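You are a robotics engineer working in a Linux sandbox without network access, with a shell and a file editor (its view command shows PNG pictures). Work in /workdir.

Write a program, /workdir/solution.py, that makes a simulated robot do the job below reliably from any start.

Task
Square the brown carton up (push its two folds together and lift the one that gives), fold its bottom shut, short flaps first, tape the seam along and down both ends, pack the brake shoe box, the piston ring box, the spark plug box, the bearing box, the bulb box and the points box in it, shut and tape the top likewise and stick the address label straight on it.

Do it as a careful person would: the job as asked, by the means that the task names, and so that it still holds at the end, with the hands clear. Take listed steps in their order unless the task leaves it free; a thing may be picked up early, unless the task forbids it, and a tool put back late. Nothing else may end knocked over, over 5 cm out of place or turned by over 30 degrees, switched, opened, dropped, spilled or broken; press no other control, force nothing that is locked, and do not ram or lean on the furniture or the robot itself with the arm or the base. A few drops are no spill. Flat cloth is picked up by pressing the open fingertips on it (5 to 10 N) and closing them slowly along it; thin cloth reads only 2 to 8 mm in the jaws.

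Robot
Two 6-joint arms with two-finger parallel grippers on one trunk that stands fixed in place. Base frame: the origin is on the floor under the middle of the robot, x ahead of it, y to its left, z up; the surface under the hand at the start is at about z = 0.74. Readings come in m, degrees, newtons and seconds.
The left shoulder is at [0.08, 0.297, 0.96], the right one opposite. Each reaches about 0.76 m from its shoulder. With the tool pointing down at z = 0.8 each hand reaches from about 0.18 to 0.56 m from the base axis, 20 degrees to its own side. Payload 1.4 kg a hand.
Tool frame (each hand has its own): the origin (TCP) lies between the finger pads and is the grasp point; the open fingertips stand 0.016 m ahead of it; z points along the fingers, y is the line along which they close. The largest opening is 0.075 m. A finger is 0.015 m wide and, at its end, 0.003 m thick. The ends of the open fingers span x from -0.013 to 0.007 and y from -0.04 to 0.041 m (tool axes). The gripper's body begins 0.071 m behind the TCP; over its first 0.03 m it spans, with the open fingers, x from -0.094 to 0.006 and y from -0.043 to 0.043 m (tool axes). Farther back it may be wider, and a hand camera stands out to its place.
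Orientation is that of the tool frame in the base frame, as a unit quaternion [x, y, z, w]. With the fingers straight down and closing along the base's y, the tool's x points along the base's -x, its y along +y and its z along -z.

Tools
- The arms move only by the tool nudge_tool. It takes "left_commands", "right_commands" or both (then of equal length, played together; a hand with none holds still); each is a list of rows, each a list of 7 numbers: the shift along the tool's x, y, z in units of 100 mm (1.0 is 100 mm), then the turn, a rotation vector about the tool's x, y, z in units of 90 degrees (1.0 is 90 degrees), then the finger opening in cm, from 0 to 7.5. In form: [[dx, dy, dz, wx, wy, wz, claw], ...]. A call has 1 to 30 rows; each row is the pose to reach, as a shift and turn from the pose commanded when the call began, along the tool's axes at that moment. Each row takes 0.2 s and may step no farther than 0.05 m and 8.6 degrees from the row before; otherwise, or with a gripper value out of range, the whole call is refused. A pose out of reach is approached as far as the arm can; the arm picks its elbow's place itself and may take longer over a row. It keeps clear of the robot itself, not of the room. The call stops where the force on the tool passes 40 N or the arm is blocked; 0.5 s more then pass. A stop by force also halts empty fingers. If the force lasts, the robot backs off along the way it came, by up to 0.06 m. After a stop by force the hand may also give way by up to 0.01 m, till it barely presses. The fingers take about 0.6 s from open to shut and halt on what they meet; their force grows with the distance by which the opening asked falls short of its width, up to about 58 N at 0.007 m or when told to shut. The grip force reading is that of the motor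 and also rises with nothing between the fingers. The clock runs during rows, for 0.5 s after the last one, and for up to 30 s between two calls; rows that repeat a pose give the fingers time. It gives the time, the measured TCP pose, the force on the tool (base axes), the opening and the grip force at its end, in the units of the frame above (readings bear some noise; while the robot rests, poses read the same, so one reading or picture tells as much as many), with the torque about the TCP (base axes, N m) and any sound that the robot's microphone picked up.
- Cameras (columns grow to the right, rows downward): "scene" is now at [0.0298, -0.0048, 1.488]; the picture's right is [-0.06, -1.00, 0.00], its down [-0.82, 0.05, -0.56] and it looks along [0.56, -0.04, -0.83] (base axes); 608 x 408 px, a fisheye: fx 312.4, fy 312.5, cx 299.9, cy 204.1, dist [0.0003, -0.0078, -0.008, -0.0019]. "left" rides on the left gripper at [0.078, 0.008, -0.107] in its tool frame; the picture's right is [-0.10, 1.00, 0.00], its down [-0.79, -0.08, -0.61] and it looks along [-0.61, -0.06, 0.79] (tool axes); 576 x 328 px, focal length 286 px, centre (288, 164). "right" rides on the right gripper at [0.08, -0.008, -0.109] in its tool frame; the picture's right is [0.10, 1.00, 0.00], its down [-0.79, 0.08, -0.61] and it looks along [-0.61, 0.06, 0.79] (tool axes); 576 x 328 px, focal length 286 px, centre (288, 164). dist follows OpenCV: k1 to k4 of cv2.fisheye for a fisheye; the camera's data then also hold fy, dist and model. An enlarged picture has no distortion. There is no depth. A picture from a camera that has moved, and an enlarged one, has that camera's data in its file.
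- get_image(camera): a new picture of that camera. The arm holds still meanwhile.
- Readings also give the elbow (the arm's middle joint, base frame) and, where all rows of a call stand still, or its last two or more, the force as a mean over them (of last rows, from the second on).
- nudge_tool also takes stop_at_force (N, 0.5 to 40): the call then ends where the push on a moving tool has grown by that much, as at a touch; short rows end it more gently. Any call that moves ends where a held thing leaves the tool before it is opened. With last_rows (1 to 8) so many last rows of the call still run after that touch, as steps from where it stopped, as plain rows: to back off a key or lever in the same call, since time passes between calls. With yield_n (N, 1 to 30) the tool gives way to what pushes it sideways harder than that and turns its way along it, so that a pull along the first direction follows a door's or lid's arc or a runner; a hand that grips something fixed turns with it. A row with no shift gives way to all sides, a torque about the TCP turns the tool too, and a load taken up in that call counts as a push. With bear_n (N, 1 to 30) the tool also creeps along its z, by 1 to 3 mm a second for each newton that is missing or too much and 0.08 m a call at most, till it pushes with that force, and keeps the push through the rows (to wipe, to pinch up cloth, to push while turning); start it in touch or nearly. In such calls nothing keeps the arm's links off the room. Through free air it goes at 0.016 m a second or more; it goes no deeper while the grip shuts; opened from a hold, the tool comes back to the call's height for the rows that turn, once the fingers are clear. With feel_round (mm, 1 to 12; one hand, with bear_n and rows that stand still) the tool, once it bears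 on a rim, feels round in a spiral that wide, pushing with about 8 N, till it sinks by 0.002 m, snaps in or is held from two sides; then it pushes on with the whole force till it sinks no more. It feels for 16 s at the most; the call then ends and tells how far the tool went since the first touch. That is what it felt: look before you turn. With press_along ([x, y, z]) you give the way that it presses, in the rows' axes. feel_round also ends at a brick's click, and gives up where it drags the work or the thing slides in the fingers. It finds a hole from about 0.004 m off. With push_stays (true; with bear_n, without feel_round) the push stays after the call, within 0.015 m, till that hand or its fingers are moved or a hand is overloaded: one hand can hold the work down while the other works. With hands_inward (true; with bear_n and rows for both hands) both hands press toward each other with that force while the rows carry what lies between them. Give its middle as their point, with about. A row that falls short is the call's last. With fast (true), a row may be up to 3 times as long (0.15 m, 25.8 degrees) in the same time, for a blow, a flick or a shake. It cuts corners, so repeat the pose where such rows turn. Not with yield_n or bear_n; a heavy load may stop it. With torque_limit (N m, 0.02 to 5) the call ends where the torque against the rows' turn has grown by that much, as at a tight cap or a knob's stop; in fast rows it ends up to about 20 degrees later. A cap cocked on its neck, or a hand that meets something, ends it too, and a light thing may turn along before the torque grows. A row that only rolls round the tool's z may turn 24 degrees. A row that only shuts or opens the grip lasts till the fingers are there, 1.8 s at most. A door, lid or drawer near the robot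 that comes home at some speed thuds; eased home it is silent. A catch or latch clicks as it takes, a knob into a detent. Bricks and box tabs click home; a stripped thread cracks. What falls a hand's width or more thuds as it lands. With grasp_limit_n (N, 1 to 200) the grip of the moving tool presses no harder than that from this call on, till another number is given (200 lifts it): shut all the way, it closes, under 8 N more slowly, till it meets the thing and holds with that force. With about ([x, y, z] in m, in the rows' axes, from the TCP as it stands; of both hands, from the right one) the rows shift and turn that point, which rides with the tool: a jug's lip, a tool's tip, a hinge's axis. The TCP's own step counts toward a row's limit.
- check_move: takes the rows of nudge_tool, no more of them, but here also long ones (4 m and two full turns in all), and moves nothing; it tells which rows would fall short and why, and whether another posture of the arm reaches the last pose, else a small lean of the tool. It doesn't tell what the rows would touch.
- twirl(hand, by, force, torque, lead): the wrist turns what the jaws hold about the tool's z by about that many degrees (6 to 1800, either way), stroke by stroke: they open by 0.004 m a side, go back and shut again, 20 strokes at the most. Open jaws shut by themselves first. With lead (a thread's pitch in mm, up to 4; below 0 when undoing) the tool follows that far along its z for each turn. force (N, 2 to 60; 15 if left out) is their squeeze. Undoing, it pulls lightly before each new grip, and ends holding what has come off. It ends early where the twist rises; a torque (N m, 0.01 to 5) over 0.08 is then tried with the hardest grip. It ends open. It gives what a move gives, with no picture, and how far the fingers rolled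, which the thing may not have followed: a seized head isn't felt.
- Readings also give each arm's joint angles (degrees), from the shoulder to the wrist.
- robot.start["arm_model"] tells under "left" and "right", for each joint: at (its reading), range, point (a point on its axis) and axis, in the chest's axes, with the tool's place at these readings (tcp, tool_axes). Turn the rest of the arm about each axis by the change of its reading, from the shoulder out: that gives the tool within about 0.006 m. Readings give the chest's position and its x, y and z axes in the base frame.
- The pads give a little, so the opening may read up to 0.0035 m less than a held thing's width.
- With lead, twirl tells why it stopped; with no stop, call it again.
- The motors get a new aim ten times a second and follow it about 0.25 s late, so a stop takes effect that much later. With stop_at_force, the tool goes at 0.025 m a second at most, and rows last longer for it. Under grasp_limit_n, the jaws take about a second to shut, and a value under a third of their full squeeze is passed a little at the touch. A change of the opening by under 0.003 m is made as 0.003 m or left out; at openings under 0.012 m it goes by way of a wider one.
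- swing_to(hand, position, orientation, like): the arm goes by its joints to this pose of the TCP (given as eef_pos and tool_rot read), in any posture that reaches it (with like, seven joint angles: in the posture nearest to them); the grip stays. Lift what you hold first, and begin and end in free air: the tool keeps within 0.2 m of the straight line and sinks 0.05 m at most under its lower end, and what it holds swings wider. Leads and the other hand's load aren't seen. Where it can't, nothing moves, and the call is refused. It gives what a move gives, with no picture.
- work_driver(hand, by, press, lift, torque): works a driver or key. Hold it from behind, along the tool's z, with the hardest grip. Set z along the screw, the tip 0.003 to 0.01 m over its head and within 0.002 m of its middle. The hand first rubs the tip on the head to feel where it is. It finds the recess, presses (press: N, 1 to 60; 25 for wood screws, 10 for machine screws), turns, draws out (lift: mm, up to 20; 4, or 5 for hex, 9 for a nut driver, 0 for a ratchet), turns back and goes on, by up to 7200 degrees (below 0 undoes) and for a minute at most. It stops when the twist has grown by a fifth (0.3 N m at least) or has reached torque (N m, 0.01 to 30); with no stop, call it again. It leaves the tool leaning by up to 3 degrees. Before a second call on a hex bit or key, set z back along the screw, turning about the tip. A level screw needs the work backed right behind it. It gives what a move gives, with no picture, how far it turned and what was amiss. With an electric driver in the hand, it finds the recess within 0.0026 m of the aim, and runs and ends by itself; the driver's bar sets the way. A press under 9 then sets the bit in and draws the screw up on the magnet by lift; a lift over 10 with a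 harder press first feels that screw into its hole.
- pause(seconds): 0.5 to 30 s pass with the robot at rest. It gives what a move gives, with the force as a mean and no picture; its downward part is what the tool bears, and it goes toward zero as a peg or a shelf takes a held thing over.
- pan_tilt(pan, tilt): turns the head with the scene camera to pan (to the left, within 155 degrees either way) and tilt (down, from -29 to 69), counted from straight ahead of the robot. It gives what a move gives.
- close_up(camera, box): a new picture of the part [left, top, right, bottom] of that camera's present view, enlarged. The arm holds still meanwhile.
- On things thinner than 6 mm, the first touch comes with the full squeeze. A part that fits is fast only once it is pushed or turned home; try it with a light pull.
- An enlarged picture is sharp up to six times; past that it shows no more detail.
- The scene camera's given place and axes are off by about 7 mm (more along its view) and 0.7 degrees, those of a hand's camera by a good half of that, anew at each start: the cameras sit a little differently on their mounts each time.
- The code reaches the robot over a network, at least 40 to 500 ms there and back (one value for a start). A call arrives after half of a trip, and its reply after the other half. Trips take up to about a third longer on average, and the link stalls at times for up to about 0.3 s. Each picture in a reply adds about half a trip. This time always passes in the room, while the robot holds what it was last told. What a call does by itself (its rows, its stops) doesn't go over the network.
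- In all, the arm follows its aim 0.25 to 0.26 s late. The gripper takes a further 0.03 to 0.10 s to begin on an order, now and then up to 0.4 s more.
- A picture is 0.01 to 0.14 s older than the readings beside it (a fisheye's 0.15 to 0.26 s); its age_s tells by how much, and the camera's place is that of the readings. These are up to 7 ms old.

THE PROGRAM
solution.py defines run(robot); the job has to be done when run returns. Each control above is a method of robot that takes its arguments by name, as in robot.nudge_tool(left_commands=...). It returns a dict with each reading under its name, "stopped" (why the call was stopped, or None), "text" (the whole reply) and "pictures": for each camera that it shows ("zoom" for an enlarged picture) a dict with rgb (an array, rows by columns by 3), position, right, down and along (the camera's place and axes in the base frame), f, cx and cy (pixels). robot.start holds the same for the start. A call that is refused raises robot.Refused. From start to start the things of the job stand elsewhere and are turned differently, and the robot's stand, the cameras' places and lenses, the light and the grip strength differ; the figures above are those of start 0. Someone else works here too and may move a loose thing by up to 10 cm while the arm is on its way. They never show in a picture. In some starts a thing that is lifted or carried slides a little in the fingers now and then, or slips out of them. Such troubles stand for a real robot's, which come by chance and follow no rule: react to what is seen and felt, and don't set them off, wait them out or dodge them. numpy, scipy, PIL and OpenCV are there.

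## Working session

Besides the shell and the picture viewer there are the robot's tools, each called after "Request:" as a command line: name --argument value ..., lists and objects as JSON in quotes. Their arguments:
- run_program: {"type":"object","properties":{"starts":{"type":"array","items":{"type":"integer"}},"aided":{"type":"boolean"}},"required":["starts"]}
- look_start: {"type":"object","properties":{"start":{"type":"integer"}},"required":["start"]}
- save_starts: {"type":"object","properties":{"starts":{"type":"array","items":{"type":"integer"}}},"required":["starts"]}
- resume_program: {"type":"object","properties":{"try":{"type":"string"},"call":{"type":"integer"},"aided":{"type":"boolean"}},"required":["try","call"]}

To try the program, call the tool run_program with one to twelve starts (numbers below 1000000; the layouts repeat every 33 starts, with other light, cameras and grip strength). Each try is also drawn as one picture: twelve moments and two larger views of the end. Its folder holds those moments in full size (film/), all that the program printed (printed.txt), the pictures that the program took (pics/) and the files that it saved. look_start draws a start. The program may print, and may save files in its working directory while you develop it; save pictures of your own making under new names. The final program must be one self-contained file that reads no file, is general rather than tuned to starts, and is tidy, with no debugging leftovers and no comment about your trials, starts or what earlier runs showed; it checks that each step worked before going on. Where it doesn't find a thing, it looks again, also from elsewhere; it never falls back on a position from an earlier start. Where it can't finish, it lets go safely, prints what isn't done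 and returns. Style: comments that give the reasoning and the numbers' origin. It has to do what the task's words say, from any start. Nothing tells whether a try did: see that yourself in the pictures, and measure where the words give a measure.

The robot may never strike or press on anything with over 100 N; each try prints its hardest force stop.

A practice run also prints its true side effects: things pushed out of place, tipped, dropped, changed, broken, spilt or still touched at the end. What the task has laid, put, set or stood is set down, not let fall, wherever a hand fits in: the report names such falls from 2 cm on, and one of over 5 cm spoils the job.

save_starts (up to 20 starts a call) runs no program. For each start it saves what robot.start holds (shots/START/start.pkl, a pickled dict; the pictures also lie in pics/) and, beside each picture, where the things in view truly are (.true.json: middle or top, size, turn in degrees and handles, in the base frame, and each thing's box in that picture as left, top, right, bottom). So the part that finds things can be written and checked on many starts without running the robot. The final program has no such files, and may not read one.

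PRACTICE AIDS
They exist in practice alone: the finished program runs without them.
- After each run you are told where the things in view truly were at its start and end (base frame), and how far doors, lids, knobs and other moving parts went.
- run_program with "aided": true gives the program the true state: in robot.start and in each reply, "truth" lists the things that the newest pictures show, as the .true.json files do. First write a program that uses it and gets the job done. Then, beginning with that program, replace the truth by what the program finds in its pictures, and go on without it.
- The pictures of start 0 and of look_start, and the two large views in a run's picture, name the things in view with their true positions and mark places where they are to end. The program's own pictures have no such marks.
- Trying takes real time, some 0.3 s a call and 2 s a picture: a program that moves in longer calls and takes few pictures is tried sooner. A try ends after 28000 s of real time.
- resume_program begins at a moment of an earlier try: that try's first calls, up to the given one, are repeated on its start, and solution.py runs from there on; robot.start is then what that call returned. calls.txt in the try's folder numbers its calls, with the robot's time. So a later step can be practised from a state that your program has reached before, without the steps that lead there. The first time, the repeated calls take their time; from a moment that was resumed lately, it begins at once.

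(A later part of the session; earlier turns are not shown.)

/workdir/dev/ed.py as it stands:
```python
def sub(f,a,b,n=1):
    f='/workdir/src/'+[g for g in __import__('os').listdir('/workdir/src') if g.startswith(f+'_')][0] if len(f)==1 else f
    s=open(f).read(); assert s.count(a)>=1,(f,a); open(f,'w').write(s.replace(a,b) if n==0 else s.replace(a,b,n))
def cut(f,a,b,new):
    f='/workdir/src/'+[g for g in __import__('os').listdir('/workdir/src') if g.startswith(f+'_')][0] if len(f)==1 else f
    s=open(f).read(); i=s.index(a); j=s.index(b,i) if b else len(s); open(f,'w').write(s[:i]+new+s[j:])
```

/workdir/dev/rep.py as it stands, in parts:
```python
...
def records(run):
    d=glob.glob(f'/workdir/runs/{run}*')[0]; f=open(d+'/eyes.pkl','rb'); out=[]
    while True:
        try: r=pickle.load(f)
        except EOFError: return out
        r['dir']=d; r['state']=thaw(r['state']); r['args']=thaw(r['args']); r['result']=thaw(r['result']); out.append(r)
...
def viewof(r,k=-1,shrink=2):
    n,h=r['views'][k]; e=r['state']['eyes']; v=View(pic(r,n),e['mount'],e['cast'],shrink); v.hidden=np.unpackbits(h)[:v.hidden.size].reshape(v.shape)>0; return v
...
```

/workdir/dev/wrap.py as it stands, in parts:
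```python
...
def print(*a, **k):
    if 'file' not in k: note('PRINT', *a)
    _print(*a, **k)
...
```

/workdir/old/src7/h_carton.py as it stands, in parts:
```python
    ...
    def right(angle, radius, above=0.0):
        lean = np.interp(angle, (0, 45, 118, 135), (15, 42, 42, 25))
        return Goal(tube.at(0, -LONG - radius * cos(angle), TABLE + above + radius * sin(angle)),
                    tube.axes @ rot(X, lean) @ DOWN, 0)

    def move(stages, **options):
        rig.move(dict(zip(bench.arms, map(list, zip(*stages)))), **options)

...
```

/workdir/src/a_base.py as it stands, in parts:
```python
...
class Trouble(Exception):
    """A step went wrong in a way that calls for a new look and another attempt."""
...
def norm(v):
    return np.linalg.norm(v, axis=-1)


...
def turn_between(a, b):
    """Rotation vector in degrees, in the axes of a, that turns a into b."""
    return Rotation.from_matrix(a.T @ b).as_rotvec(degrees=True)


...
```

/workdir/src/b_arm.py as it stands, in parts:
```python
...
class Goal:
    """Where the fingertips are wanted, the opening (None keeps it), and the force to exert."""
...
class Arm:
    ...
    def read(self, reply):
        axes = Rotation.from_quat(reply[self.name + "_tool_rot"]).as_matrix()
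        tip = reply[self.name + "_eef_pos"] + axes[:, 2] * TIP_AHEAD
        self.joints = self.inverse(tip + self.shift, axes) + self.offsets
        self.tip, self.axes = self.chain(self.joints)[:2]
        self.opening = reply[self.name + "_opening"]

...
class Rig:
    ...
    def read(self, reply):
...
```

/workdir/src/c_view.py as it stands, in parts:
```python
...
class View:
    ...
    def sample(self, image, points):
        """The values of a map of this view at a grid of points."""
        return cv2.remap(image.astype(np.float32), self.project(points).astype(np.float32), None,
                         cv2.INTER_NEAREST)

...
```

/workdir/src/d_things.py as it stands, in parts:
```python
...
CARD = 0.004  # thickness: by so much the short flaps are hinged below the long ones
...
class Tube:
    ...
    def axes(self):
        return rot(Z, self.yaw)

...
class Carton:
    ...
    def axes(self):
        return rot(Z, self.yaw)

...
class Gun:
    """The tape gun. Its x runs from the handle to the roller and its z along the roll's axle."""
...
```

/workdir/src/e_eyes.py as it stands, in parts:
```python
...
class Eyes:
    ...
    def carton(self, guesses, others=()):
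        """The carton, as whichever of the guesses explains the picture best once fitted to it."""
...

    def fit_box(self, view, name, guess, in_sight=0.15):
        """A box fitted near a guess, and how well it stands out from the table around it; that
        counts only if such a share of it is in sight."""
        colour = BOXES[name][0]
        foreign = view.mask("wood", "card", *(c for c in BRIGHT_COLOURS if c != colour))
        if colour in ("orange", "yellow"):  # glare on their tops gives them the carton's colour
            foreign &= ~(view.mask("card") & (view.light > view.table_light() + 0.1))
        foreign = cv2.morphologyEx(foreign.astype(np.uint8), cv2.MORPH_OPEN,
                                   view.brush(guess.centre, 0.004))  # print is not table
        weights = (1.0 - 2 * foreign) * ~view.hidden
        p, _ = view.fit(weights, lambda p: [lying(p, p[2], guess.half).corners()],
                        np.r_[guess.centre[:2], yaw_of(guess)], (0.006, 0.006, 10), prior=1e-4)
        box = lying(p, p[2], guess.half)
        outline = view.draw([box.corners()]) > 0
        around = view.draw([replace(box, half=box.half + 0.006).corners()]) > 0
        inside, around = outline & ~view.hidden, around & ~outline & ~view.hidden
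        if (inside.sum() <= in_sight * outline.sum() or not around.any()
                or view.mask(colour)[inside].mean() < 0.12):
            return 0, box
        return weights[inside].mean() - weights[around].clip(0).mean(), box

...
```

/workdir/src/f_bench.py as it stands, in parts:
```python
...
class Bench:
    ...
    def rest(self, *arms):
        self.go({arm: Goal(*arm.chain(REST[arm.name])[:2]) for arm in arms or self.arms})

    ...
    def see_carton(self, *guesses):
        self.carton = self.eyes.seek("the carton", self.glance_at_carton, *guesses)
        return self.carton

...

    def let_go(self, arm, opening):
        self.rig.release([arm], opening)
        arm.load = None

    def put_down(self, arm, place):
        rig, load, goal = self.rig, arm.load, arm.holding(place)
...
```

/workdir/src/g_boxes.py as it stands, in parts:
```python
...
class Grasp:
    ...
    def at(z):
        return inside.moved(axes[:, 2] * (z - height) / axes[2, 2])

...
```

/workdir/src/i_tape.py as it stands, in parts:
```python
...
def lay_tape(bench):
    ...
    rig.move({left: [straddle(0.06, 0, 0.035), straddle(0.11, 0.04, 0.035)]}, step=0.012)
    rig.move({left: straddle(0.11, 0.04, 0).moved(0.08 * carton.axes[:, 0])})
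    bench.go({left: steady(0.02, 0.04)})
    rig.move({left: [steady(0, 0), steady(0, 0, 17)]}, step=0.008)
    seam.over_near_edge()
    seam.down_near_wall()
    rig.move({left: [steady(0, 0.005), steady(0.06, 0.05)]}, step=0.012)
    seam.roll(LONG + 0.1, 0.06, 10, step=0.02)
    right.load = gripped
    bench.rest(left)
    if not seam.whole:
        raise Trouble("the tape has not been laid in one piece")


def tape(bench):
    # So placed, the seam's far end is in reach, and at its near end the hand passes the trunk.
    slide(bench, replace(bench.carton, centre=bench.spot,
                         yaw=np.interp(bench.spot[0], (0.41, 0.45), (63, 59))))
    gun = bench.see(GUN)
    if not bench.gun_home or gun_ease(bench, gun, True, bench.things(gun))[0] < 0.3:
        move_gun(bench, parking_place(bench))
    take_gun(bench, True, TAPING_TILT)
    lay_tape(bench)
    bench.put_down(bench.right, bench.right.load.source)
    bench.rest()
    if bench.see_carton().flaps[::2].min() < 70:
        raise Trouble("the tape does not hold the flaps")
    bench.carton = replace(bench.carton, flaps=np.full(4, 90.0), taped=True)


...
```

View /workdir/v/m.png

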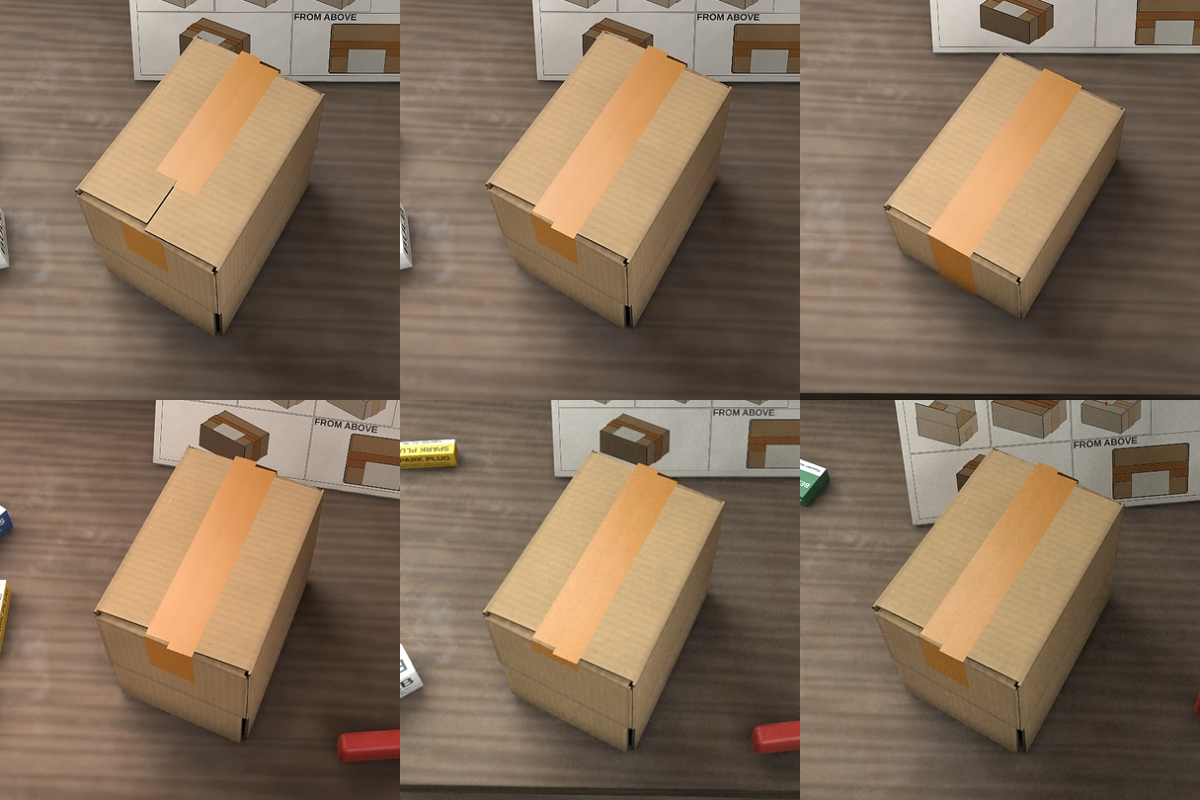

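```bash
cd /workdir/dev; cat > s_.py <<'E'
exec(open('rep.py').read())
import os
for run in sorted(glob.glob('/workdir/runs/121_*')):
    name=os.path.basename(run)
    rs=records(name)
    for i,r in enumerate(rs):
        if r['name']=='held_gun':
            for r2 in rs[i+1:]:
                if r2['name']=='carton' and r2['state']['right'].get('load') is None and r2['result'] is not None:
                    c=r2['result']; v=viewof(r2)
                    ys=np.linspace(-0.09,0.09,10)
                    red=v.chroma[...,0]
                    def med(xs): return np.median(v.sample(red,np.array([[c.at(x,y,0.003) for x in xs] for y in ys])),1)
                    a=med(np.linspace(-.015,.015,7)); b=med(np.r_[-.06:-.039:.005,.04:.061:.005])
                    print(name[4:],r2['n'],((a-b)*100).round().astype(int))
                    break
E
timeout 550 python s_.py; sed -n 1,60p ../src/c_view.py
```

```text
start41 405 [21 20 18 17 16 15 13 12 12 12]
start41 741 [20 19 18 16 15 14 13 12 12 12]
start42 373 [18 17 16 15 14 13 12 11 10 10]
start42 749 [18 17 16 14 14 13 12 11 10 11]
start44 429 [16 15 14 13 12 11 10 10 10 11]
start44 855 [16 15 15 13 12 11 11 11 11 12]
start46 385 [16 15 13 13 11 10 10  9  9 10]
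start46 488 [16 15 14 14 12 11 10  9  9  9]
start46 586 [17 16 15 14 13 12 11 10 10  9]
start47 399 [20 18 17 16 14 14 12 11 11 12]
start47 781 [19 18 16 15 13 13 12 11 11 12]
start48 454 [21 20 19 18 17 16 14 13 12 12]
start48 809 [20 19 19 17 16 15 13 13 12 11]
start49 393 [18 17 16 15 13 12 11 11 11 11]
start49 782 [17 17 16 15 14 12 12 11 11 12]
start51 374 [16 15 14 12 11  9  8  7  0  0]
start51 466 [16 15 14 13 11 10  9  8  7  7]
start51 824 [16 14 14 12 11  9  9  8  8  8]
start52 382 [18 16 15 13 12 11  9  9  8  8]
start52 729 [17 15 14 13 12 11 11 10 10 11]
start53 378 [15 14 13 12 11 10  8  8  7  8]
start53 478 [16 15 14 13 12 10  9  8  8  8]
start53 816 [14 13 13 12 10  9  8  8  8  9]
# --------------------------------------------------------------------------------------- pictures

# Colours are told apart by log(R/G) and log(G/B), which shade and exposure leave alone. These are
# the ranges (low, high) of the two, measured with the carton's colour balanced to CARD_COLOUR.
CARD_COLOUR, WOOD_COLOUR = vec(0.2, 0.36), vec(0.16, 0.2)
COLOURS = {
    "card": ((0.12, 0.28), (0.28, 0.46)),
    "wood": ((0.1, 0.27), (0.1, 0.28)),
    "grey": ((-0.12, 0.1), (-0.11, 0.17)),
    "blue": ((-3, -0.03), (-3, -0.14)),
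    "green": ((-3, -0.14), (0.04, 3)),
    "red": ((0.36, 4), (-0.3, 0.25)),
    "orange": ((0.28, 1.2), (0.27, 4)),
    "yellow": ((-0.1, 0.28), (0.48, 4)),
}


class View:
    """An enlarged picture (a pinhole view), with the camera's mounting error taken out."""

    def __init__(self, picture, mount, cast, shrink=2):
        rgb = cv2.resize(picture["rgb"], None, fx=1 / shrink, fy=1 / shrink,
                         interpolation=cv2.INTER_AREA)
        logs = np.log(cv2.GaussianBlur(rgb.astype(np.float32), (0, 0), 0.7) + 4)
        self.chroma = logs[..., :2] - logs[..., 1:] - cast
        self.light = logs.mean(-1)
        self.glare = rgb[..., 0] > 243  # the red is cut off there, and with it log(R/G)
        self.shape = self.light.shape
        self.focal = picture["f"] / shrink
        self.middle = vec(picture["cx"], picture["cy"]) / shrink - 0.5
        self.hidden = np.zeros(self.shape, bool)
        self.picture = picture
        self.remount(mount)

    def remount(self, mount):
        """mount: the camera's shift (3 numbers) and turn (3 more) from where it is said to be."""
        given = np.column_stack([self.picture[axis] for axis in ("right", "down", "along")])
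        self.position = self.picture["position"] + given @ mount[:3]
        self.axes = given @ turned(mount[3:])

    def project(self, points):
        d = (points - self.position) @ self.axes
        return self.middle + self.focal * d[..., :2] / np.maximum(d[..., 2:], 0.05)

    def locate(self, pixels, height):
        """The points at that height which these pixels show."""
        flat = (pixels - self.middle) / self.focal
        rays = flat @ self.axes[:, :2].T + self.axes[:, 2]
        return self.position + rays * (height - self.position[2]) / rays[..., 2:]

    def scale(self, points):
        """Pixels per metre at these points."""
        return self.focal / np.maximum((points - self.position) @ self.axes[:, 2], 0.05)

    def brush(self, point, size):
        return np.ones((round(size * self.scale(point)) | 1,) * 2, np.uint8)

    def mask(self, *colours):
        found = np.zeros(self.shape, bool)
        for colour in colours:
```

```bash
cd /workdir; cat src/b_arm.py
```

```text
# ------------------------------------------------------------------------------------------- arms

# Joint ranges and link lengths are those of robot.start["arm_model"], less 2 degrees at each stop.
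# The elbow (third joint) is straight at 13.8 degrees; bent to 24, it costs only 2 mm of reach.
JOINT_LOW = vec(-146, -86, 24, -86, 4, -116)
JOINT_HIGH = vec(171, 116, 173, 86, 176, 116)
UPPER_ARM, FOREARM, FOREARM_KINK, WRIST_LINK = 0.264, 0.25224, 13.761, 0.074
TIP_AHEAD = 0.016  # the fingertips stand this far ahead of the TCP
TIP_TO_WRIST = vec(-0.044, 0, -0.1823)  # in tool axes
STIFFNESS = vec(80, 80, 80, 10, 10, 10)  # N m per radian: how the joints give under a steady push
WIDE, FULL_GRIP = 0.075, 200  # the largest opening; the grasp limit that stands for none
TOOL_DOWN = vec(0, 25, 105, 50, 90, 0)  # a posture in the middle of the work
STAND = Block(np.zeros(3), np.eye(3), vec(0.182, 0.45, 0.862))  # check_move keeps the hands out
FINGER_SPHERES, LINK_SPHERES = 42, 14  # of an arm's spheres, the first so many and the last
ARMS_APART = 0.06  # the robot stops a hand that comes within about 0.03 of the other arm's links


def slack(q):
    """Degrees left to the nearest joint stop; negative if a posture can't be taken."""
    return np.minimum(q - JOINT_LOW, JOINT_HIGH - q).min(-1)


@lru_cache
def hand_spheres(opening, camera_side):
    """The gripper in tool axes about the fingertips: wedge fingers, body, wrist, camera stalk."""
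    spheres = []
    for z, back, thick in ((0, -0.006, 0.003), (-0.012, -0.015, 0.004), (-0.024, -0.025, 0.006),
                           (-0.036, -0.035, 0.01), (-0.049, -0.048, 0.014), (-0.061, -0.07, 0.019),
                           (-0.072, -0.094, 0.023)):
        spheres += [(x, side * (opening / 2 + thick), z, 0)
                    for x in np.linspace(back, 0.006, 3) for side in (-1, 1)]
    for x, side in product((-0.094, -0.044, 0.006), (-1, 0, 1)):
        spheres += [(x, side * max(0.043, opening / 2 + 0.026), -0.082, 0),
                    (x, side * 0.043, -0.111, 0)]
    spheres += [(-0.044, 0, z, 0.03) for z in (-0.096, -0.126, -0.151)]
    spheres += [(0.086, 0.008 * camera_side, -0.138, 0.0135),
                (0.05, 0, -0.14, 0.007), (0.02, 0, -0.14, 0.007)]
    return np.array(spheres)


@dataclass
class Goal:
    """Where the fingertips are wanted, the opening (None keeps it), and the force to exert."""

    tip: np.ndarray
    axes: np.ndarray
    jaws: float = None
    push: np.ndarray = field(default_factory=lambda: np.zeros(3))

    def moved(self, by, **changes):
        return replace(self, tip=self.tip + by, **changes)


@dataclass
class Load:
    """What a hand holds, in tool axes about the fingertips."""

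    name: str
    thing: object
    source: object = None  # the thing as it lay before, in the base frame
    width: float = 0.0  # between the jaws
    weight: float = 0.0
    contact: np.ndarray = field(default_factory=lambda: np.zeros(3))  # where a push acts


class Arm:
    """Kinematics and state of one arm. Poses are those of the point between the fingertips."""

    def __init__(self, name):
        self.name = name
        self.side = 1 if name == "left" else -1
        self.base = vec(0.06, 0.3 * self.side, 0.96)
        self.flange = np.array([[1, 0, 0], [0, 0, -self.side], [0, self.side, 0]], float)
        self.trim = np.zeros(3)  # added to every aim, against friction and sag
        self.offsets, self.shift = np.zeros(6), np.zeros(3)  # true minus read: joints, base
        self.load = None
        self.tip = self.axes = self.joints = self.opening = None  # readings
        self.aim = self.sent = None  # the goal last asked for, and the pose sent for it

    def calibrate(self, offsets, shift):
        """Take joint offsets into account. The readings are nearly right with the tool pointing
        down, so the base is shifted to make up for the offsets there, and then by shift more."""
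        self.offsets, self.shift = offsets, np.zeros(3)
        self.shift = shift + self.chain(TOOL_DOWN, raw=True)[0] - self.chain(TOOL_DOWN)[0]

    def read(self, reply):
        axes = Rotation.from_quat(reply[self.name + "_tool_rot"]).as_matrix()
        tip = reply[self.name + "_eef_pos"] + axes[:, 2] * TIP_AHEAD
        self.joints = self.inverse(tip + self.shift, axes) + self.offsets
        self.tip, self.axes = self.chain(self.joints)[:2]
        self.opening = reply[self.name + "_opening"]

    def resync(self):
        """After a stop of either arm the robot takes the measured pose for the commanded one."""
        jaws = self.aim.jaws if self.aim else self.opening
        self.aim = Goal(self.tip, self.axes, jaws)
        self.sent = Goal(*self.chain(self.joints, raw=True)[:2], jaws)
        self.trim = np.zeros(3)

    def with_jaws(self, goal):
        return replace(goal, jaws=self.aim.jaws) if goal.jaws is None else goal

    def chain(self, q, raw=False):
        """For joint readings (one set or a stack): tip, tool axes, joint points and joint axes.
        With raw, as the robot itself reckons them."""
        base = self.base if raw else self.base + self.shift
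        q = np.moveaxis(q if raw else q + self.offsets, -1, 0)
        swivel = rot(Z, -self.side * q[0])
        up, across = swivel[..., 2], swivel[..., 1]
        upper, fore, link = (swivel @ rot(Y, a) for a in
                             (q[1], q[1] + q[2] - FOREARM_KINK, q[1] + q[2] + q[3]))
        shoulder = base + 0.02 * swivel[..., 0]
        elbow = shoulder + UPPER_ARM * upper[..., 2]
        cuff = elbow + FOREARM * fore[..., 2]
        wrist = cuff + WRIST_LINK * link[..., 2]
        axes = link @ rot(X, -self.side * q[4]) @ self.flange @ rot(Z, -self.side * q[5])
        points = [base + 0 * wrist, shoulder, elbow, cuff, wrist, wrist]
        hinges = [-self.side * up, across, across, across, -self.side * link[..., 0],
                  -self.side * axes[..., 2]]
        return wrist - axes @ TIP_TO_WRIST, axes, np.stack(points, -2), np.stack(hinges, -2)

    def inverse(self, tip, axes):
        """Joint readings for a pose or a stack. Out of reach, the elbow comes out below its range."""
        reach = tip + axes @ TIP_TO_WRIST - self.base - self.shift
        swivel = bearing(reach)
        local = rot(Z, -swivel) @ axes
        pitch = np.degrees(np.arctan2(local[..., 0, 2], local[..., 2, 2]))
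        out = norm(reach[..., :2]) - 0.02 - WRIST_LINK * sin(pitch)
        up = reach[..., 2] - WRIST_LINK * cos(pitch)
        bend = (out**2 + up**2 - UPPER_ARM**2 - FOREARM**2) / (2 * UPPER_ARM * FOREARM)
        elbow = np.degrees(np.arccos(np.clip(bend, -1, 1)))
        lift = np.degrees(np.arctan2(out, up)
                          - np.arctan2(FOREARM * sin(elbow), UPPER_ARM + FOREARM * cos(elbow)))
        elbow = elbow + FOREARM_KINK - 170 * np.maximum(0, bend - 1)
        wrist = np.degrees(np.arccos(np.clip(-self.side * local[..., 1, 2], -1, 1)))
        roll = bearing((rot(Y, -pitch) @ local)[..., 0, :])
        return np.stack([-self.side * swivel, lift, elbow, wrap(pitch - lift - elbow), wrist,
                         self.side * roll], -1) - self.offsets

    def solve(self, tip, axes):
        """Joint angles within range. If need be the tool leans, so that the tip stays on target."""
        q = self.inverse(tip, axes)
        start = np.clip(q, JOINT_LOW, JOINT_HIGH)
        if np.array_equal(q, start):
            return q

        def miss(joints):
            there, held, _, _ = self.chain(joints)
            return np.r_[(there - tip) * 1e4, turn_between(axes, held)]  # 1 mm counts as 10 degrees

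        return least_squares(miss, start, bounds=(JOINT_LOW - 1e-6, JOINT_HIGH + 1e-6), xtol=1e-4).x

    def command(self, goal):
        """The pose to send, so that the soft joints end up at the goal and exert its push."""
        q = self.solve(goal.tip + self.trim, goal.axes)
        tip, axes, points, hinges = self.chain(q)
        forces = [(tip, goal.push)]
        if self.load:
            forces = [(tip + axes @ self.load.contact, goal.push),
                      (tip + axes @ self.load.thing.centre, Z * self.load.weight)]
        torque = sum((hinges * np.cross(at - points, force)).sum(1) for at, force in forces)
        q = np.clip(q + np.degrees(torque / STIFFNESS), JOINT_LOW, JOINT_HIGH)
        return Goal(*self.chain(q, raw=True)[:2], goal.jaws)

    def spheres(self, q, opening=None):
        """The hand, its load and the links, for one or more postures."""
        tip, axes, points, hinges = self.chain(q)
        hand = hand_spheres(self.aim.jaws if opening is None else opening, self.side)
        if self.load:
            hand = np.vstack([hand, self.load.thing.points()])
        _, shoulder, elbow, cuff, wrist, _ = np.moveaxis(points, -2, 0)
        bend = elbow + 0.06 * np.cross(unit(cuff - elbow), hinges[..., 2, :])  # the forearm's kink
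        links = [wrist, wrist + hinges[..., 4, :] * self.side * 0.05, cuff, elbow]
        links += [lerp(a, b, t) for a, b in ((cuff, bend), (elbow, shoulder))
                  for t in (0.2, 0.4, 0.6, 0.8, 1)]
        centres = np.concatenate([tip[..., None, :] + hand[:, :3] @ np.swapaxes(axes, -1, -2),
                                  np.stack(links, -2)], -2)
        radii = np.r_[hand[:, 3], 0.035, 0.035, [0.046] * 7, [0.05] * 5]
        return np.concatenate([centres, centres[..., :1] * 0 + radii[:, None]], -1)

    def contact(self, pose=None):
        """The working point (the fingertips, or that of a held tool) in a pose or as read."""
        pose = pose or self
        return pose.tip + pose.axes @ self.load.contact if self.load else pose.tip

    def holding(self, place):
        """The goal that brings what is held to a place."""
        axes = place.axes @ self.load.thing.axes.T
        return Goal(place.centre - axes @ self.load.thing.centre, axes, 0)

    def holds(self):
        """The pads give, so the opening reads up to 3.5 mm less than the width."""
        return -0.007 < self.opening - self.load.width < 0.004

    def correct(self, along=np.eye(3), gain=0.7):
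        """Trim away the present position error along those directions in which nothing touches."""
        error = self.contact(self.aim) - self.contact()
        for direction in along:
            self.trim = self.trim + gain * direction * np.clip(error @ direction, -0.012, 0.012)
        self.trim = np.clip(self.trim, -0.02, 0.02)
        return max(abs(error @ direction) for direction in along)


class Rig:
    """Both arms: straight moves in contact, and planned moves through free air."""

    def __init__(self, robot):
        self.robot = robot
        self.left, self.right = self.arms = Arm("left"), Arm("right")
        self.heard = []
        self.adrift = False
        self.random = np.random.default_rng(0)
        self.read(robot.start)
        for arm in self.arms:
            arm.resync()

    def read(self, reply):
        if "left_eef_pos" in reply:
            for arm in self.arms:
                arm.read(reply)
        for line in reply["text"].splitlines():
            if line.startswith("heard:"):
                self.heard += line[6:].replace(",", " ").split()
        return reply

    def pause(self, seconds):
        self.read(self.robot.pause(seconds=seconds))

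    def anchor(self, arm):
        """Rows are relative, and a stop leaves their origin some mm in doubt. This move is not."""
        pose = arm.sent
        self.read(self.robot.swing_to(
            hand=arm.name, position=(pose.tip - TIP_AHEAD * pose.axes[:, 2]).tolist(),
            orientation=Rotation.from_matrix(pose.axes).as_quat().tolist()))

    def send(self, poses, **options):
        """Play lists of poses {arm: [Goal]} together, split into the rows and calls allowed."""
        rows = {arm: [arm.sent] for arm in poses}
        for k in range(len(next(iter(poses.values())))):
            legs = {arm: (rows[arm][-1], poses[arm][k]) for arm in poses}
            count = max(steps(*leg, 0.035, 7.5) for leg in legs.values())
            for arm, leg in legs.items():
                rows[arm] += [blend(*leg, (i + 1) / count) for i in range(count)]
        for first in range(1, len(next(iter(rows.values()))), 30):
            commands = {arm.name + "_commands": [row(arm.sent, p) for p in path[first:first + 30]]
                        for arm, path in rows.items()}
            reply = self.read(self.robot.nudge_tool(**commands, **options))
            for arm, path in rows.items():
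                arm.sent = path[first:first + 30][-1]
            if reply["stopped"] or "out of reach" in reply["text"]:
                for arm in self.arms:
                    arm.resync()
                self.adrift = True
                raise Trouble(reply["stopped"] or "a pose was out of reach")

    def move(self, paths, step=0.02, turn=6, hold=0, **options):
        """Straight lines through {arm: goal or list of goals}; step and turn are per 0.2 s row."""
        paths = {arm: path if isinstance(path, list) else [path] for arm, path in paths.items()}
        poses = {arm: [] for arm in paths}
        for goals in zip(*paths.values()):
            goals = [arm.with_jaws(goal) for arm, goal in zip(paths, goals)]
            count = max(steps(arm.aim, goal, step, turn) for arm, goal in zip(paths, goals))
            for arm, goal in zip(paths, goals):
                poses[arm] += [arm.command(blend(arm.aim, goal, (i + 1) / count))
                               for i in range(count)]
                arm.aim = goal
        self.send({arm: path + path[-1:] * hold for arm, path in poses.items()}, **options)

    def settle(self, *arms, within=0.0015):
        """Trim the arms onto their aims; they have to be in free air."""
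        for _ in range(4):
            if max(arm.correct() for arm in arms) < within:
                break
            self.move({arm: arm.aim for arm in arms}, hold=1)

    def grip(self, arms, force):
        """A row lasts until the fingers are there only if it changes nothing else."""
        self.move({arm: [arm.aim, replace(arm.aim, jaws=0)] for arm in arms}, hold=3,
                  grasp_limit_n=force)

    def release(self, arms, opening):
        self.move({arm: replace(arm.aim, jaws=opening) for arm in arms}, hold=4,
                  grasp_limit_n=FULL_GRIP)

    def other(self, arm):
        return self.right if arm is self.left else self.left

    def clearance(self, arm, q, things, opening=None):
        return self.gaps(arm, q, things, opening).min(0)

    def gaps(self, arm, q, things, opening):
        """The arm's distances to the table, each of the things, its stand and the other arm."""
        body = arm.spheres(q, opening)
        hand = body[..., :-LINK_SPHERES, :]
        gaps = [body[..., 2] - body[..., 3] - TABLE] + [thing.gap(body) for thing in things]
        gaps.append(STAND.gap(hand[..., :len(hand_spheres(0, arm.side)), :]))
        gaps.append(norm(hand[..., :2]) - hand[..., 3] - 0.09)  # the head's mast
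        gaps.append(norm(hand[..., :2] - arm.base[:2]) - hand[..., 3] - 0.075)  # own shoulder
        gaps.append(apart(body, self.other(arm).spheres(self.other(arm).joints)[::2]))
        return np.array([gap.min(-1) for gap in gaps])

    def route(self, arm, start, end, things, opening):
        """Postures from start to end that keep 2 cm off everything and 6 cm off the other arm, or
        less near the two ends."""
        ends = np.array([start, end])
        tips, gaps = arm.chain(ends)[0], self.gaps(arm, ends, things, opening)
        margins = np.r_[[0.02] * (len(gaps) - 1), ARMS_APART][:, None]

        def free(*corners):
            q = np.vstack([np.linspace(a, b, int(abs(b - a).max() / 2.5) + 2)
                           for a, b in zip(corners, corners[1:])])
            needed = (gaps[:, None] - 0.003 + 0.2 * cdist(arm.chain(q)[0], tips)).min(-1)
            return (self.gaps(arm, q, things, opening) >= np.minimum(needed, margins)).all()

        if free(start, end):
            return [start, end]
        # Grow a random tree from either end, each node kept as the path that leads to it.
        trees = [[[start]], [[end]]]
        for k in range(2000):
            own, other = trees[k % 2], trees[1 - k % 2]
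            path = own[self.random.integers(len(own))]
            q = np.clip(path[-1] + self.random.normal(0, 1, 6) * vec(9, 9, 9, 12, 12, 15),
                        JOINT_LOW, JOINT_HIGH)
            if free(path[-1], q):
                own.append(path + [q])
                nearest = min(other, key=lambda p: norm(p[-1] - q))
                if free(q, nearest[-1]):
                    return tightened((own[-1] + nearest[::-1])[::-1 if k % 2 else 1], free)
        raise Trouble(f"no free way for the {arm.name} arm")

    def way(self, arm, goal, things):
        """One posture a row on the way to a goal, no part of the hand faster than 0.14 m/s."""
        start, end = arm.solve(arm.aim.tip, arm.aim.axes), arm.solve(goal.tip, goal.axes)
        route = self.route(arm, start, end, things, max(goal.jaws, arm.aim.jaws))
        postures = []
        for a, b in zip(route, route[1:]):
            swept = norm(np.diff(arm.spheres(np.linspace(a, b, 5))[..., :3], axis=0)).sum(0).max()
            count = int(max(swept / 0.028, abs(b - a).max() / 7)) + 1
            postures += list(np.linspace(a, b, count + 1)[1:])
        return postures

    def travel(self, goals, things):
        """Go to {arm: goal} through free air; both at once unless they would come near each other."""
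        goals = {arm: arm.with_jaws(goal) for arm, goal in goals.items()}
        ways = {arm: self.way(arm, goal, things) for arm, goal in goals.items()}
        count = max(map(len, ways.values())) + 1
        ways = {arm: way + way[-1:] * (count - len(way)) for arm, way in ways.items()}
        if len(ways) == 2:
            bodies = zip(*(arm.spheres(np.array(way)) for arm, way in ways.items()))
            gaps = [apart(a, b).min() for a, b in bodies]
            if min(gaps) < min(ARMS_APART, gaps[0], gaps[-1]) - 0.003:
                for arm, goal in goals.items():
                    self.travel({arm: goal}, things)
                return
        for arm, goal in goals.items():
            arm.aim, arm.trim = goal, np.zeros(3)
        self.send({arm: [arm.command(Goal(*arm.chain(q)[:2], arm.aim.jaws)) for q in way]
                   for arm, way in ways.items()})


def tightened(path, free):
    """A path with its needless corners left out, and the others drawn in, joint by joint."""
    for share in (1, 0.5, 0.25):
        for k in range(len(path) - 2, 0, -1):
            before, after = path[k - 1], path[k + 1]
            if free(before, after):
                del path[k]
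                continue
            for joint in np.eye(6):
                nearer = lerp(path[k], (before + after) / 2, share * joint)
                if free(before, nearer, after):
                    path[k] = nearer
    return path


def apart(spheres, others):
    """Distances between two arms, less 0.012 for the parts that the spheres leave out."""
    distances = cdist(spheres[..., :3].reshape(-1, 3), others[:, :3]) - others[:, 3]
    return distances.min(1).reshape(spheres.shape[:-1]) - spheres[..., 3] - 0.012


def steps(a, b, step, turn):
    """How many rows it takes from one goal to the next; a force builds up by 3 N a row."""
    return int(max(norm(b.tip - a.tip) / step, norm(turn_between(a.axes, b.axes)) / turn,
                   norm(b.push - a.push) / 3) - 1e-6) + 1


def blend(a, b, t):
    return Goal(lerp(a.tip, b.tip, t), a.axes @ turned(turn_between(a.axes, b.axes) * t), b.jaws,
                lerp(a.push, b.push, t))


def row(origin, pose):
    """A pose as a row of nudge_tool: the TCP's shift in 0.1 m, the turn in 90 degrees, cm."""
    shift = pose.tip - origin.tip - (pose.axes[:, 2] - origin.axes[:, 2]) * TIP_AHEAD
    return [*(shift @ origin.axes * 10).tolist(),
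            *(turn_between(origin.axes, pose.axes) / 90).tolist(),
            float(np.clip(pose.jaws, 0, WIDE) * 100)]
```

```bash
cd /workdir/dev; grep -n "def held_gun" -A42 ../src/e_eyes.py; cat > s_.py <<'E'
exec(open('rep.py').read())
import os
for run in sorted(glob.glob('/workdir/runs/121_*')):
    name=os.path.basename(run)
    for r in records(name):
        if r['name']=='held_gun' and r['result'] is not None:
            g=r['args'][-1]; h=r['result']
            print(name[9:],r['n'],turn_between(g.axes,h.axes).round(1),((h.at(Gun.GRIP)-g.at(Gun.GRIP))@g.axes*1000).round(),((h.at(Gun.ROLLER)-g.at(Gun.ROLLER))@g.axes*1000).round())
E
timeout 550 python s_.py
```

```text
273:    def held_gun(self, arm, held):
274-        """The gun in the hand, in tool axes: it may have slid or swivelled between the pads.
275-        What counts is the roller, so only the tape that runs to it is fitted."""
276-        def posed(p):
277-            axes = held.axes @ rot(Y, p[1])
278-            return Gun(held.at(Gun.GRIP + p[0] * X) - axes @ Gun.GRIP, axes)
279-
280-        def band(p):
281-            return [arm.tip + posed(p).band() @ arm.axes.T]
282-
283-        view, p = self.view(arm.contact(), 0.24), np.zeros(2)
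284-        for radius in (0.07, 0.045):
285-            near = view.cover(np.r_[arm.tip + arm.axes @ posed(p).at(Gun.ROLLER), 0][None], radius)
286-            p, score = view.fit((2.0 * view.mask("orange") - 1) * near, band, p, (0.005, 2), 2e-3)
287-        return posed(p) if score > 0.6 * view.draw(band(p))[near].sum() else None
288-
289-    def clutter(self, known):
290-        """Blocks round whatever else lies on the left part of the table."""
291-        view = self.view(vec(0.45, 0.45, TABLE), 0.8)
292-        own = cv2.dilate(view.draw([part for thing in known for part in thing.parts()]),
293-                         view.brush(vec(0.45, 0.45, TABLE), 0.025))
294-        xs, ys = np.arange(self.edge + 0.02, self.edge + 0.45, 0.004), np.arange(0.3, 0.75, 0.004)
295-        points = grid(xs, ys, [TABLE]).T.reshape(len(xs), len(ys), 3)
296-        other = view.sample(~(view.mask("wood") | view.hidden | (own > 0)), points).astype(np.uint8)
297-        other = cv2.dilate(cv2.erode(other, np.ones((2, 2))), np.ones((5, 5)))
298-        count, labels = cv2.connectedComponents(other)
299-        ends = [(points[labels == k].min(0), points[labels == k].max(0)) for k in range(1, count)
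300-                if (labels == k).sum() > 60]
301-        return [lying((low + high) / 2, 0, (high - low) / 2 + 0.025 * Z) for low, high in ends]
302-
303-    def label(self, near, height, size=0.3):
304-        """The label lying level at a height: a patch of its size, brighter than the carton."""
305-        view = self.view(vec(near[0], near[1], height), size)
306-        paper = view.mask("grey") & (view.draw(self.card.parts()) == 0)
307-        found = [(0, None)]
308-
309-        def posed(p):
310-            return Block(vec(p[0], p[1], height), rot(Z, p[2]), LABEL_HALF)
311-
312-        for level in (0.5, 0.7, 0.9):  # log brightness above the table; the paper has 0.9 to 1.2
313-            white = paper & (view.light > view.table_light() + level)
314-            white = cv2.morphologyEx(white.astype(np.uint8), cv2.MORPH_CLOSE,
315-                                     view.brush(near, 0.008)) > 0  # wider than the print
41 326 [-0.  -2.6 -0. ] [ 9. -0. -0.] [ 9. -0.  9.]
41 661 [-0.  -1.9 -0. ] [ 9. -0. -0.] [ 9. -0.  6.]
42 301 [0.  0.7 0. ] [ 6.  0. -0.] [ 6.  0. -3.]
42 676 [0.  1.2 0. ] [9. 0. 0.] [ 9.  0. -4.]
44 346 [ 0.  -3.3  0. ] [0. 0. 0.] [-0.  0. 11.]
44 780 [-0.  -0.5 -0. ] [ 4.  0. -0.] [4. 0. 2.]
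46 303 [ 0.   0.6 -0. ] [-3. -0.  0.] [-3. -0. -2.]
46 402 [-0.  -4.2  0. ] [-1. -0.  0.] [-2. -0. 14.]
46 504 [ 0.  -3.6  0. ] [-3. -0. -0.] [-3.  0. 12.]
46 613 [ 0. 18.  0.] [ 6. -0.  0.] [ -4.  -0. -59.]
47 325 [-0.   4.9  0. ] [16.  0. -0.] [ 15.   0. -16.]
47 701 [ 0.  10.1  0. ] [17.  0.  0.] [ 14.   0. -34.]
48 378 [-0.  -0.3  0. ] [-1. -0. -0.] [-1. -0.  1.]
48 730 [ 0.  1. -0.] [ 4. -0. -0.] [ 4.  0. -3.]
49 304 [ 0. -6.  0.] [-5. -0. -0.] [-6.  0. 20.]
49 695 [-0.  -5.4 -0. ] [-7. -0. -0.] [-8. -0. 18.]
51 298 [-0.   1.5 -0. ] [12.  0.  0.] [11.  0. -5.]
51 388 [ 0.   5.1 -0. ] [13. -0.  0.] [ 12.  -0. -17.]
51 751 [-0.   4.1  0. ] [17.  0.  0.] [ 16.   0. -14.]
52 297 [-0.  -1.9  0. ] [ 6. -0. -0.] [ 6. -0.  6.]
52 649 [ 0.  -2.1 -0. ] [ 6.  0. -0.] [6. 0. 7.]
53 304 [ 0.  -2.3  0. ] [13. -0.  0.] [13. -0.  8.]
53 402 [-0.  -2.6  0. ] [ 9. -0.  0.] [ 9. -0.  9.]
53 741 [ 0. -3.  0.] [12. -0.  0.] [12. -0. 10.]
```

```bash
cd /workdir/dev; cat > e_.py <<'E'
exec(open('/workdir/dev/ed.py').read())
sub('i','''    right.load = gripped
    bench.rest(left)
''','''    if norm(turn_between(gripped.thing.axes, held.axes)) < 7:  # so much may be the wrist's error
        right.load = gripped
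    bench.rest(left)
''')
sub('i','''    if bench.see_carton().flaps[::2].min() < 70:
        raise Trouble("the tape does not hold the flaps")
''','''    if not bench.eyes.seam_taped(bench.see_carton()):
        raise Trouble("the tape does not cover the seam")
''')
sub('e','''    def fit_box(self, view''','''    def seam_taped(self, carton):
        """Whether the seam is redder than the card beside it, all along. Even where it glares, the
        tape has 0.07 more in log(R/G)."""
        view = self.view(carton.at(0, 0, 0), 0.4)
        line = carton.at(0, 0, CARD) + np.linspace(-0.09, 0.09, 10)[:, None] * carton.axes[:, 1]
        seam, beside = (
            np.median([view.sample(view.chroma[..., 0], line[None] + side * x * carton.axes[:, 0])
                       for side, x in product((-1, 1), across)], 0)
            for across in ((0.002, 0.007, 0.012), (0.045, 0.05, 0.055)))
        return (seam > beside + 0.035).all()

    def fit_box(self, view''')
sub('f','''    def let_go(self, arm, opening):
''','''    def let_go(self, arm, opening):
        if norm(arm.tip - arm.aim.tip) > 0.015:  # an arm that is held up would spring ahead
            arm.trim = np.zeros(3)
            self.rig.move({arm: Goal(arm.tip, arm.axes)}, hold=2)
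''')
E
python e_.py; grep -n "let_go" ../src/*.py; grep -n "def sample" -A8 ../src/c_view.py; grep -n "^CARD\b\|CARD =" ../src/*.py; cat ../src/h_carton.py | sed -n '/^def fold_short_flaps/,$p'
```

```text
../src/f_bench.py:117:            self.let_go(arm, jaws)
../src/f_bench.py:135:    def let_go(self, arm, opening):
../src/f_bench.py:151:        self.let_go(arm, min(WIDE, load.width + 0.026))
../src/f_bench.py:165:                self.let_go(arm, arm.opening + 0.025)
../src/g_boxes.py:283:    bench.let_go(arm, arm.load.width + 0.007)
../src/j_label.py:87:        bench.let_go(right, 0.01)
97:    def sample(self, image, points):
98-        """The values of a map of this view at a grid of points."""
99-        return cv2.remap(image.astype(np.float32), self.project(points).astype(np.float32), None,
100-                         cv2.INTER_NEAREST)
101-
102-    def patches(self, mask, least, most=np.inf):
103-        """The pixels of each patch of a mask whose area on the table is within these bounds."""
104-        _, labels = cv2.connectedComponents(mask.astype(np.uint8))
105-        patches = [np.argwhere(labels == k)[:, ::-1]
../src/d_things.py:6:CARD = 0.004  # thickness: by so much the short flaps are hinged below the long ones
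def fold_short_flaps(bench):
    """Both at once, so that the pushes cancel. Held at 154 degrees, they spring back to level."""
    slide(bench, replace(bench.carton, centre=bench.spot, yaw=SHORT_FLAPS_YAW))
    rig, carton = bench.rig, bench.carton

    def goal(side, angle, force=0, opened=True, away=0.0):
        flap, radius = LEFT_SIDE if side > 0 else RIGHT_SIDE, 0.058
        if carton.flaps[flap] > 70:  # this one is down already, so the hand backs up its wall
            angle, radius, opened, force = 0, -0.02, False, force * max(0, cos(angle))
        # If the fingers slid along the flaps, the carton would fold up between them. So the jaws
        # straddle the flap's edge at first, and the outer finger pushes with its rubber pad. Once
        # the edge is below them (any sooner, it would wedge between the pads) they shut, come
        # upright and dip between the long flaps.
        jaws = np.interp(angle, (55, 72, 88, 108), (0.048, 0.043, 0.036, 0)) * opened
        lean = np.interp(angle, (0, 60, 100, 150), (45, 36, 20, 2))
        tilt = np.interp(angle, (0, 100), (10, 8) if side > 0 else (20, 14))
        axes = carton.axes @ rot(Y, -tilt) @ rot(X, -side * lean) @ DOWN
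        return on_flap(carton, flap, angle, radius, axes, force).moved(
            carton.axes @ vec(-0.018, side * away, 0.7 * away) - side * jaws / 2 * axes[:, 1], jaws=jaws)

    def outside(side, gap, above):
        return goal(side, 0).moved(carton.axes @ vec(0, side * gap, above))

    bench.approach({arm: outside(arm.side, 0.024, 0.026) for arm in bench.arms})
    rig.move(both(bench, outside, [(0.012, 0)]), step=0.012)
    rig.settle(*bench.arms, within=0.003)
    rig.move(both(bench, outside, [(0.005, 0)]))
    for angle in np.linspace(5, 154, 10):  # a call for each, so that the jaws don't get ahead
        rig.move(both(bench, goal, [(angle, 5)]), step=0.008)
        if any(norm(arm.tip - arm.aim.tip) > 0.028 or arm.opening > arm.aim.jaws + 0.004
               for arm in bench.arms):  # the hands lag by up to 0.015 while the flaps give
            rig.release(bench.arms, 0.045)
            rig.move({arm: Goal(arm.tip + 0.07 * Z, arm.axes) for arm in bench.arms}, step=0.01)
            break
    else:
        rig.pause(4)
        rig.move(both(bench, goal, [(angle, 0, False) for angle in np.linspace(150, 45, 6)]
                      + [(45, 0, False, 0.06)]))
    bench.rest()
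    down = bench.eyes.short_flaps_down(bench.see_carton(replace(carton, flaps=vec(0, 90, 0, 90))))
    bench.carton.flaps[1::2] = np.where(down, 90, 45)
    if not down.all():
        raise Trouble("a short flap has not stayed down")


def break_long_flaps(bench):
    """Start the stiff creases of the long flaps with open jaws: one finger bears on the wall at
    the hinge while the other levers the flap over. The two hands push against each other."""
    rig, carton = bench.rig, bench.carton

    def goal(side, angle, out, above, force=0):
        normal = carton.axes[:, 0] * side
        across = Z * cos(angle) - normal * sin(angle)  # from the lower finger to the upper one
        pointing = -Z * sin(angle) - normal * cos(angle)
        # The hands come in askew, and the left one upside down, to stay within their joints.
        swing, roll = (34, -5) if side > 0 else (15, 1)
        across = rot(pointing, roll) @ across
        lower = carton.at(side * (SHORT + 0.003 + out), 0, above)
        return Goal(lower + 0.039 * across, frame(rot(across, swing) @ pointing, -side * across),
                    WIDE, -force * normal)

    bench.approach({arm: goal(arm.side, 38, 0.075, 0) for arm in bench.arms})
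    for stage in ((38, 0.052, -0.004), (38, 0.04, -0.004, 4), (38, 0.02, -0.004, 7),
                  (38, 0, -0.004, 10), (52, 0, -0.015, 7), (62, 0, -0.015, 6)):
        rig.move(both(bench, goal, [stage]), step=0.008, turn=3)
        for arm in bench.arms:
            arm.correct([Z])
    rig.pause(2.5)
    rig.move(both(bench, goal, [(52, 0, -0.015), (40, 0.01, 0), (38, 0.075, 0.02)]), step=0.015, turn=4)
    bench.carton = replace(carton, flaps=vec(35, 90, 35, 90))


def press_long_flaps(bench):
    """Press both long flaps level for a while; they then rest about half shut."""
    rig, carton = bench.rig, bench.carton

    def goal(side, angle, force=0, away=0):
        first, last = ((-76, 52, -117), (-75, 49, -92)) if side > 0 else ((83, 44, 124), (86, 47, 86))
        axes = rot(Z, carton.yaw - LONG_FLAPS_YAW) @ tilted(*lerp(first, last, angle / 90))
        pose = on_flap(carton, FAR_SIDE if side > 0 else NEAR_SIDE, angle, 0.05, axes, force)
        return pose.moved(away * (side * carton.axes[:, 0] + 0.4 * Z))

    bench.approach({arm: goal(arm.side, 15, 0, 0.03) for arm in bench.arms})
    rig.move(both(bench, goal, [(a, np.interp(a, (20, 50, 90), (0, 4, 7)))
                                for a in np.linspace(20, 90, 7)]), step=0.012)
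    rig.pause(3.5)
    rig.move(both(bench, goal, [(80,), (60,), (40,), (40, 0, 0.07)]))
    bench.carton = replace(carton, flaps=vec(45, 90, 45, 90))


def fold_long_flaps(bench):
    slide(bench, replace(bench.carton, centre=bench.spot, yaw=LONG_FLAPS_YAW))
    if bench.carton.flaps[::2].min() < 22:
        break_long_flaps(bench)
        bench.rest()
        if bench.see_carton().flaps[::2].min() < 15:
            raise Trouble("a long flap has not given way")
    press_long_flaps(bench)
    bench.rest()
    # The open hand that is to hold them down spans flaps that are shut by 32 degrees or more.
    if bench.see_carton().flaps[::2].min() < 35:
        raise Trouble("a long flap has sprung back")
```

```bash
cd /workdir; for s in 44 46 51; do grep -a "=====\|PRINT" runs/121_start$s*/log.txt | grep -a -B1 "long flap has" | cut -c1-110; done; cd dev; cat > s_.py <<'E'
exec(open('rep.py').read())
import os,re
for run in sorted(glob.glob('/workdir/runs/121_*')):
    name=os.path.basename(run)
    marks=[(int(l.split()[0]),int(l.split()[3])) for l in open(run+'/log.txt',errors='ignore') if '=====' in l and l.split()[3].isdigit()]
    out=[]
    last=None
    for r in records(name):
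        st=[m for m in marks if m[0]<=r['n']-1]
        if st and st[-1][1] in (5,11) and r['name']=='carton' and r['result'] is not None:
            if norm(r['state']['left']['tip']-r['state']['right']['tip'])>0.55:
                if st[-1]!=last: out.append(f'|{st[-1][1]}:'); last=st[-1]
                s='%d/%d'%tuple(r['result'].flaps[::2])
                out.append(s)
    print(name[9:],' '.join(out))
E
timeout 550 python s_.py
```

```text
232  394.5 ===== 5 folding the long bottom flaps real 365
265  463.2 PRINT a long flap has not given way; trying again
269  467.7 ===== 5 folding the long bottom flaps real 426
294  511.2 PRINT a long flap has sprung back; trying again
--
680 1201.5 ===== 11 folding the long top flaps real 1179
711 1268.6 PRINT a long flap has not given way; trying again
204  381.4 ===== 5 folding the long bottom flaps real 357
236  449.6 PRINT a long flap has not given way; trying again
654 1221.0 ===== 11 folding the long top flaps real 1265
685 1290.2 PRINT a long flap has not given way; trying again
41 |5: 1/0 0/0 0/0 36/32 51/57 |11: 1/2 0/1 1/1 35/35 45/55
42 |5: 0/-1 0/-2 1/-2 30/35 88/55 |11: 3/-1 3/-1 2/-1 30/33 51/52
44 |5: 2/-2 2/-1 2/-1 40/11 |5: 40/12 37/35 21/52 |5: 21/52 50/51 51/57 |11: 2/-1 2/-2 2/-1 10/28 |11: 10/30 10/27 10/27 40/35 52/55
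46 |5: -2/2 -2/1 -1/-1 37/10 |5: 40/10 48/31 53/57
47 |5: 1/-2 1/-2 -1/-2 37/37 88/57 |11: 1/1 1/1 1/1 40/36 51/52
48 |5: 2/-3 2/-3 0/-3 33/37 90/52 |11: 2/-1 1/1 1/-1 35/32 50/52
49 |5: 0/0 -2/0 -1/-1 35/30 51/52 |11: 0/2 0/1 0/0 38/30 52/50
51 |5: 2/0 2/0 2/-2 57/33 53/58 |11: 1/1 1/0 1/0 10/32 |11: 10/32 8/30 8/32 41/36 51/52
52 |5: 0/-1 0/-2 0/-1 37/35 50/56 |11: 0/2 0/2 0/1 37/35 45/53
53 |5: 1/-1 1/-1 3/-3 65/30 62/60 |11: 2/0 2/0 2/-1 37/31 51/45
```

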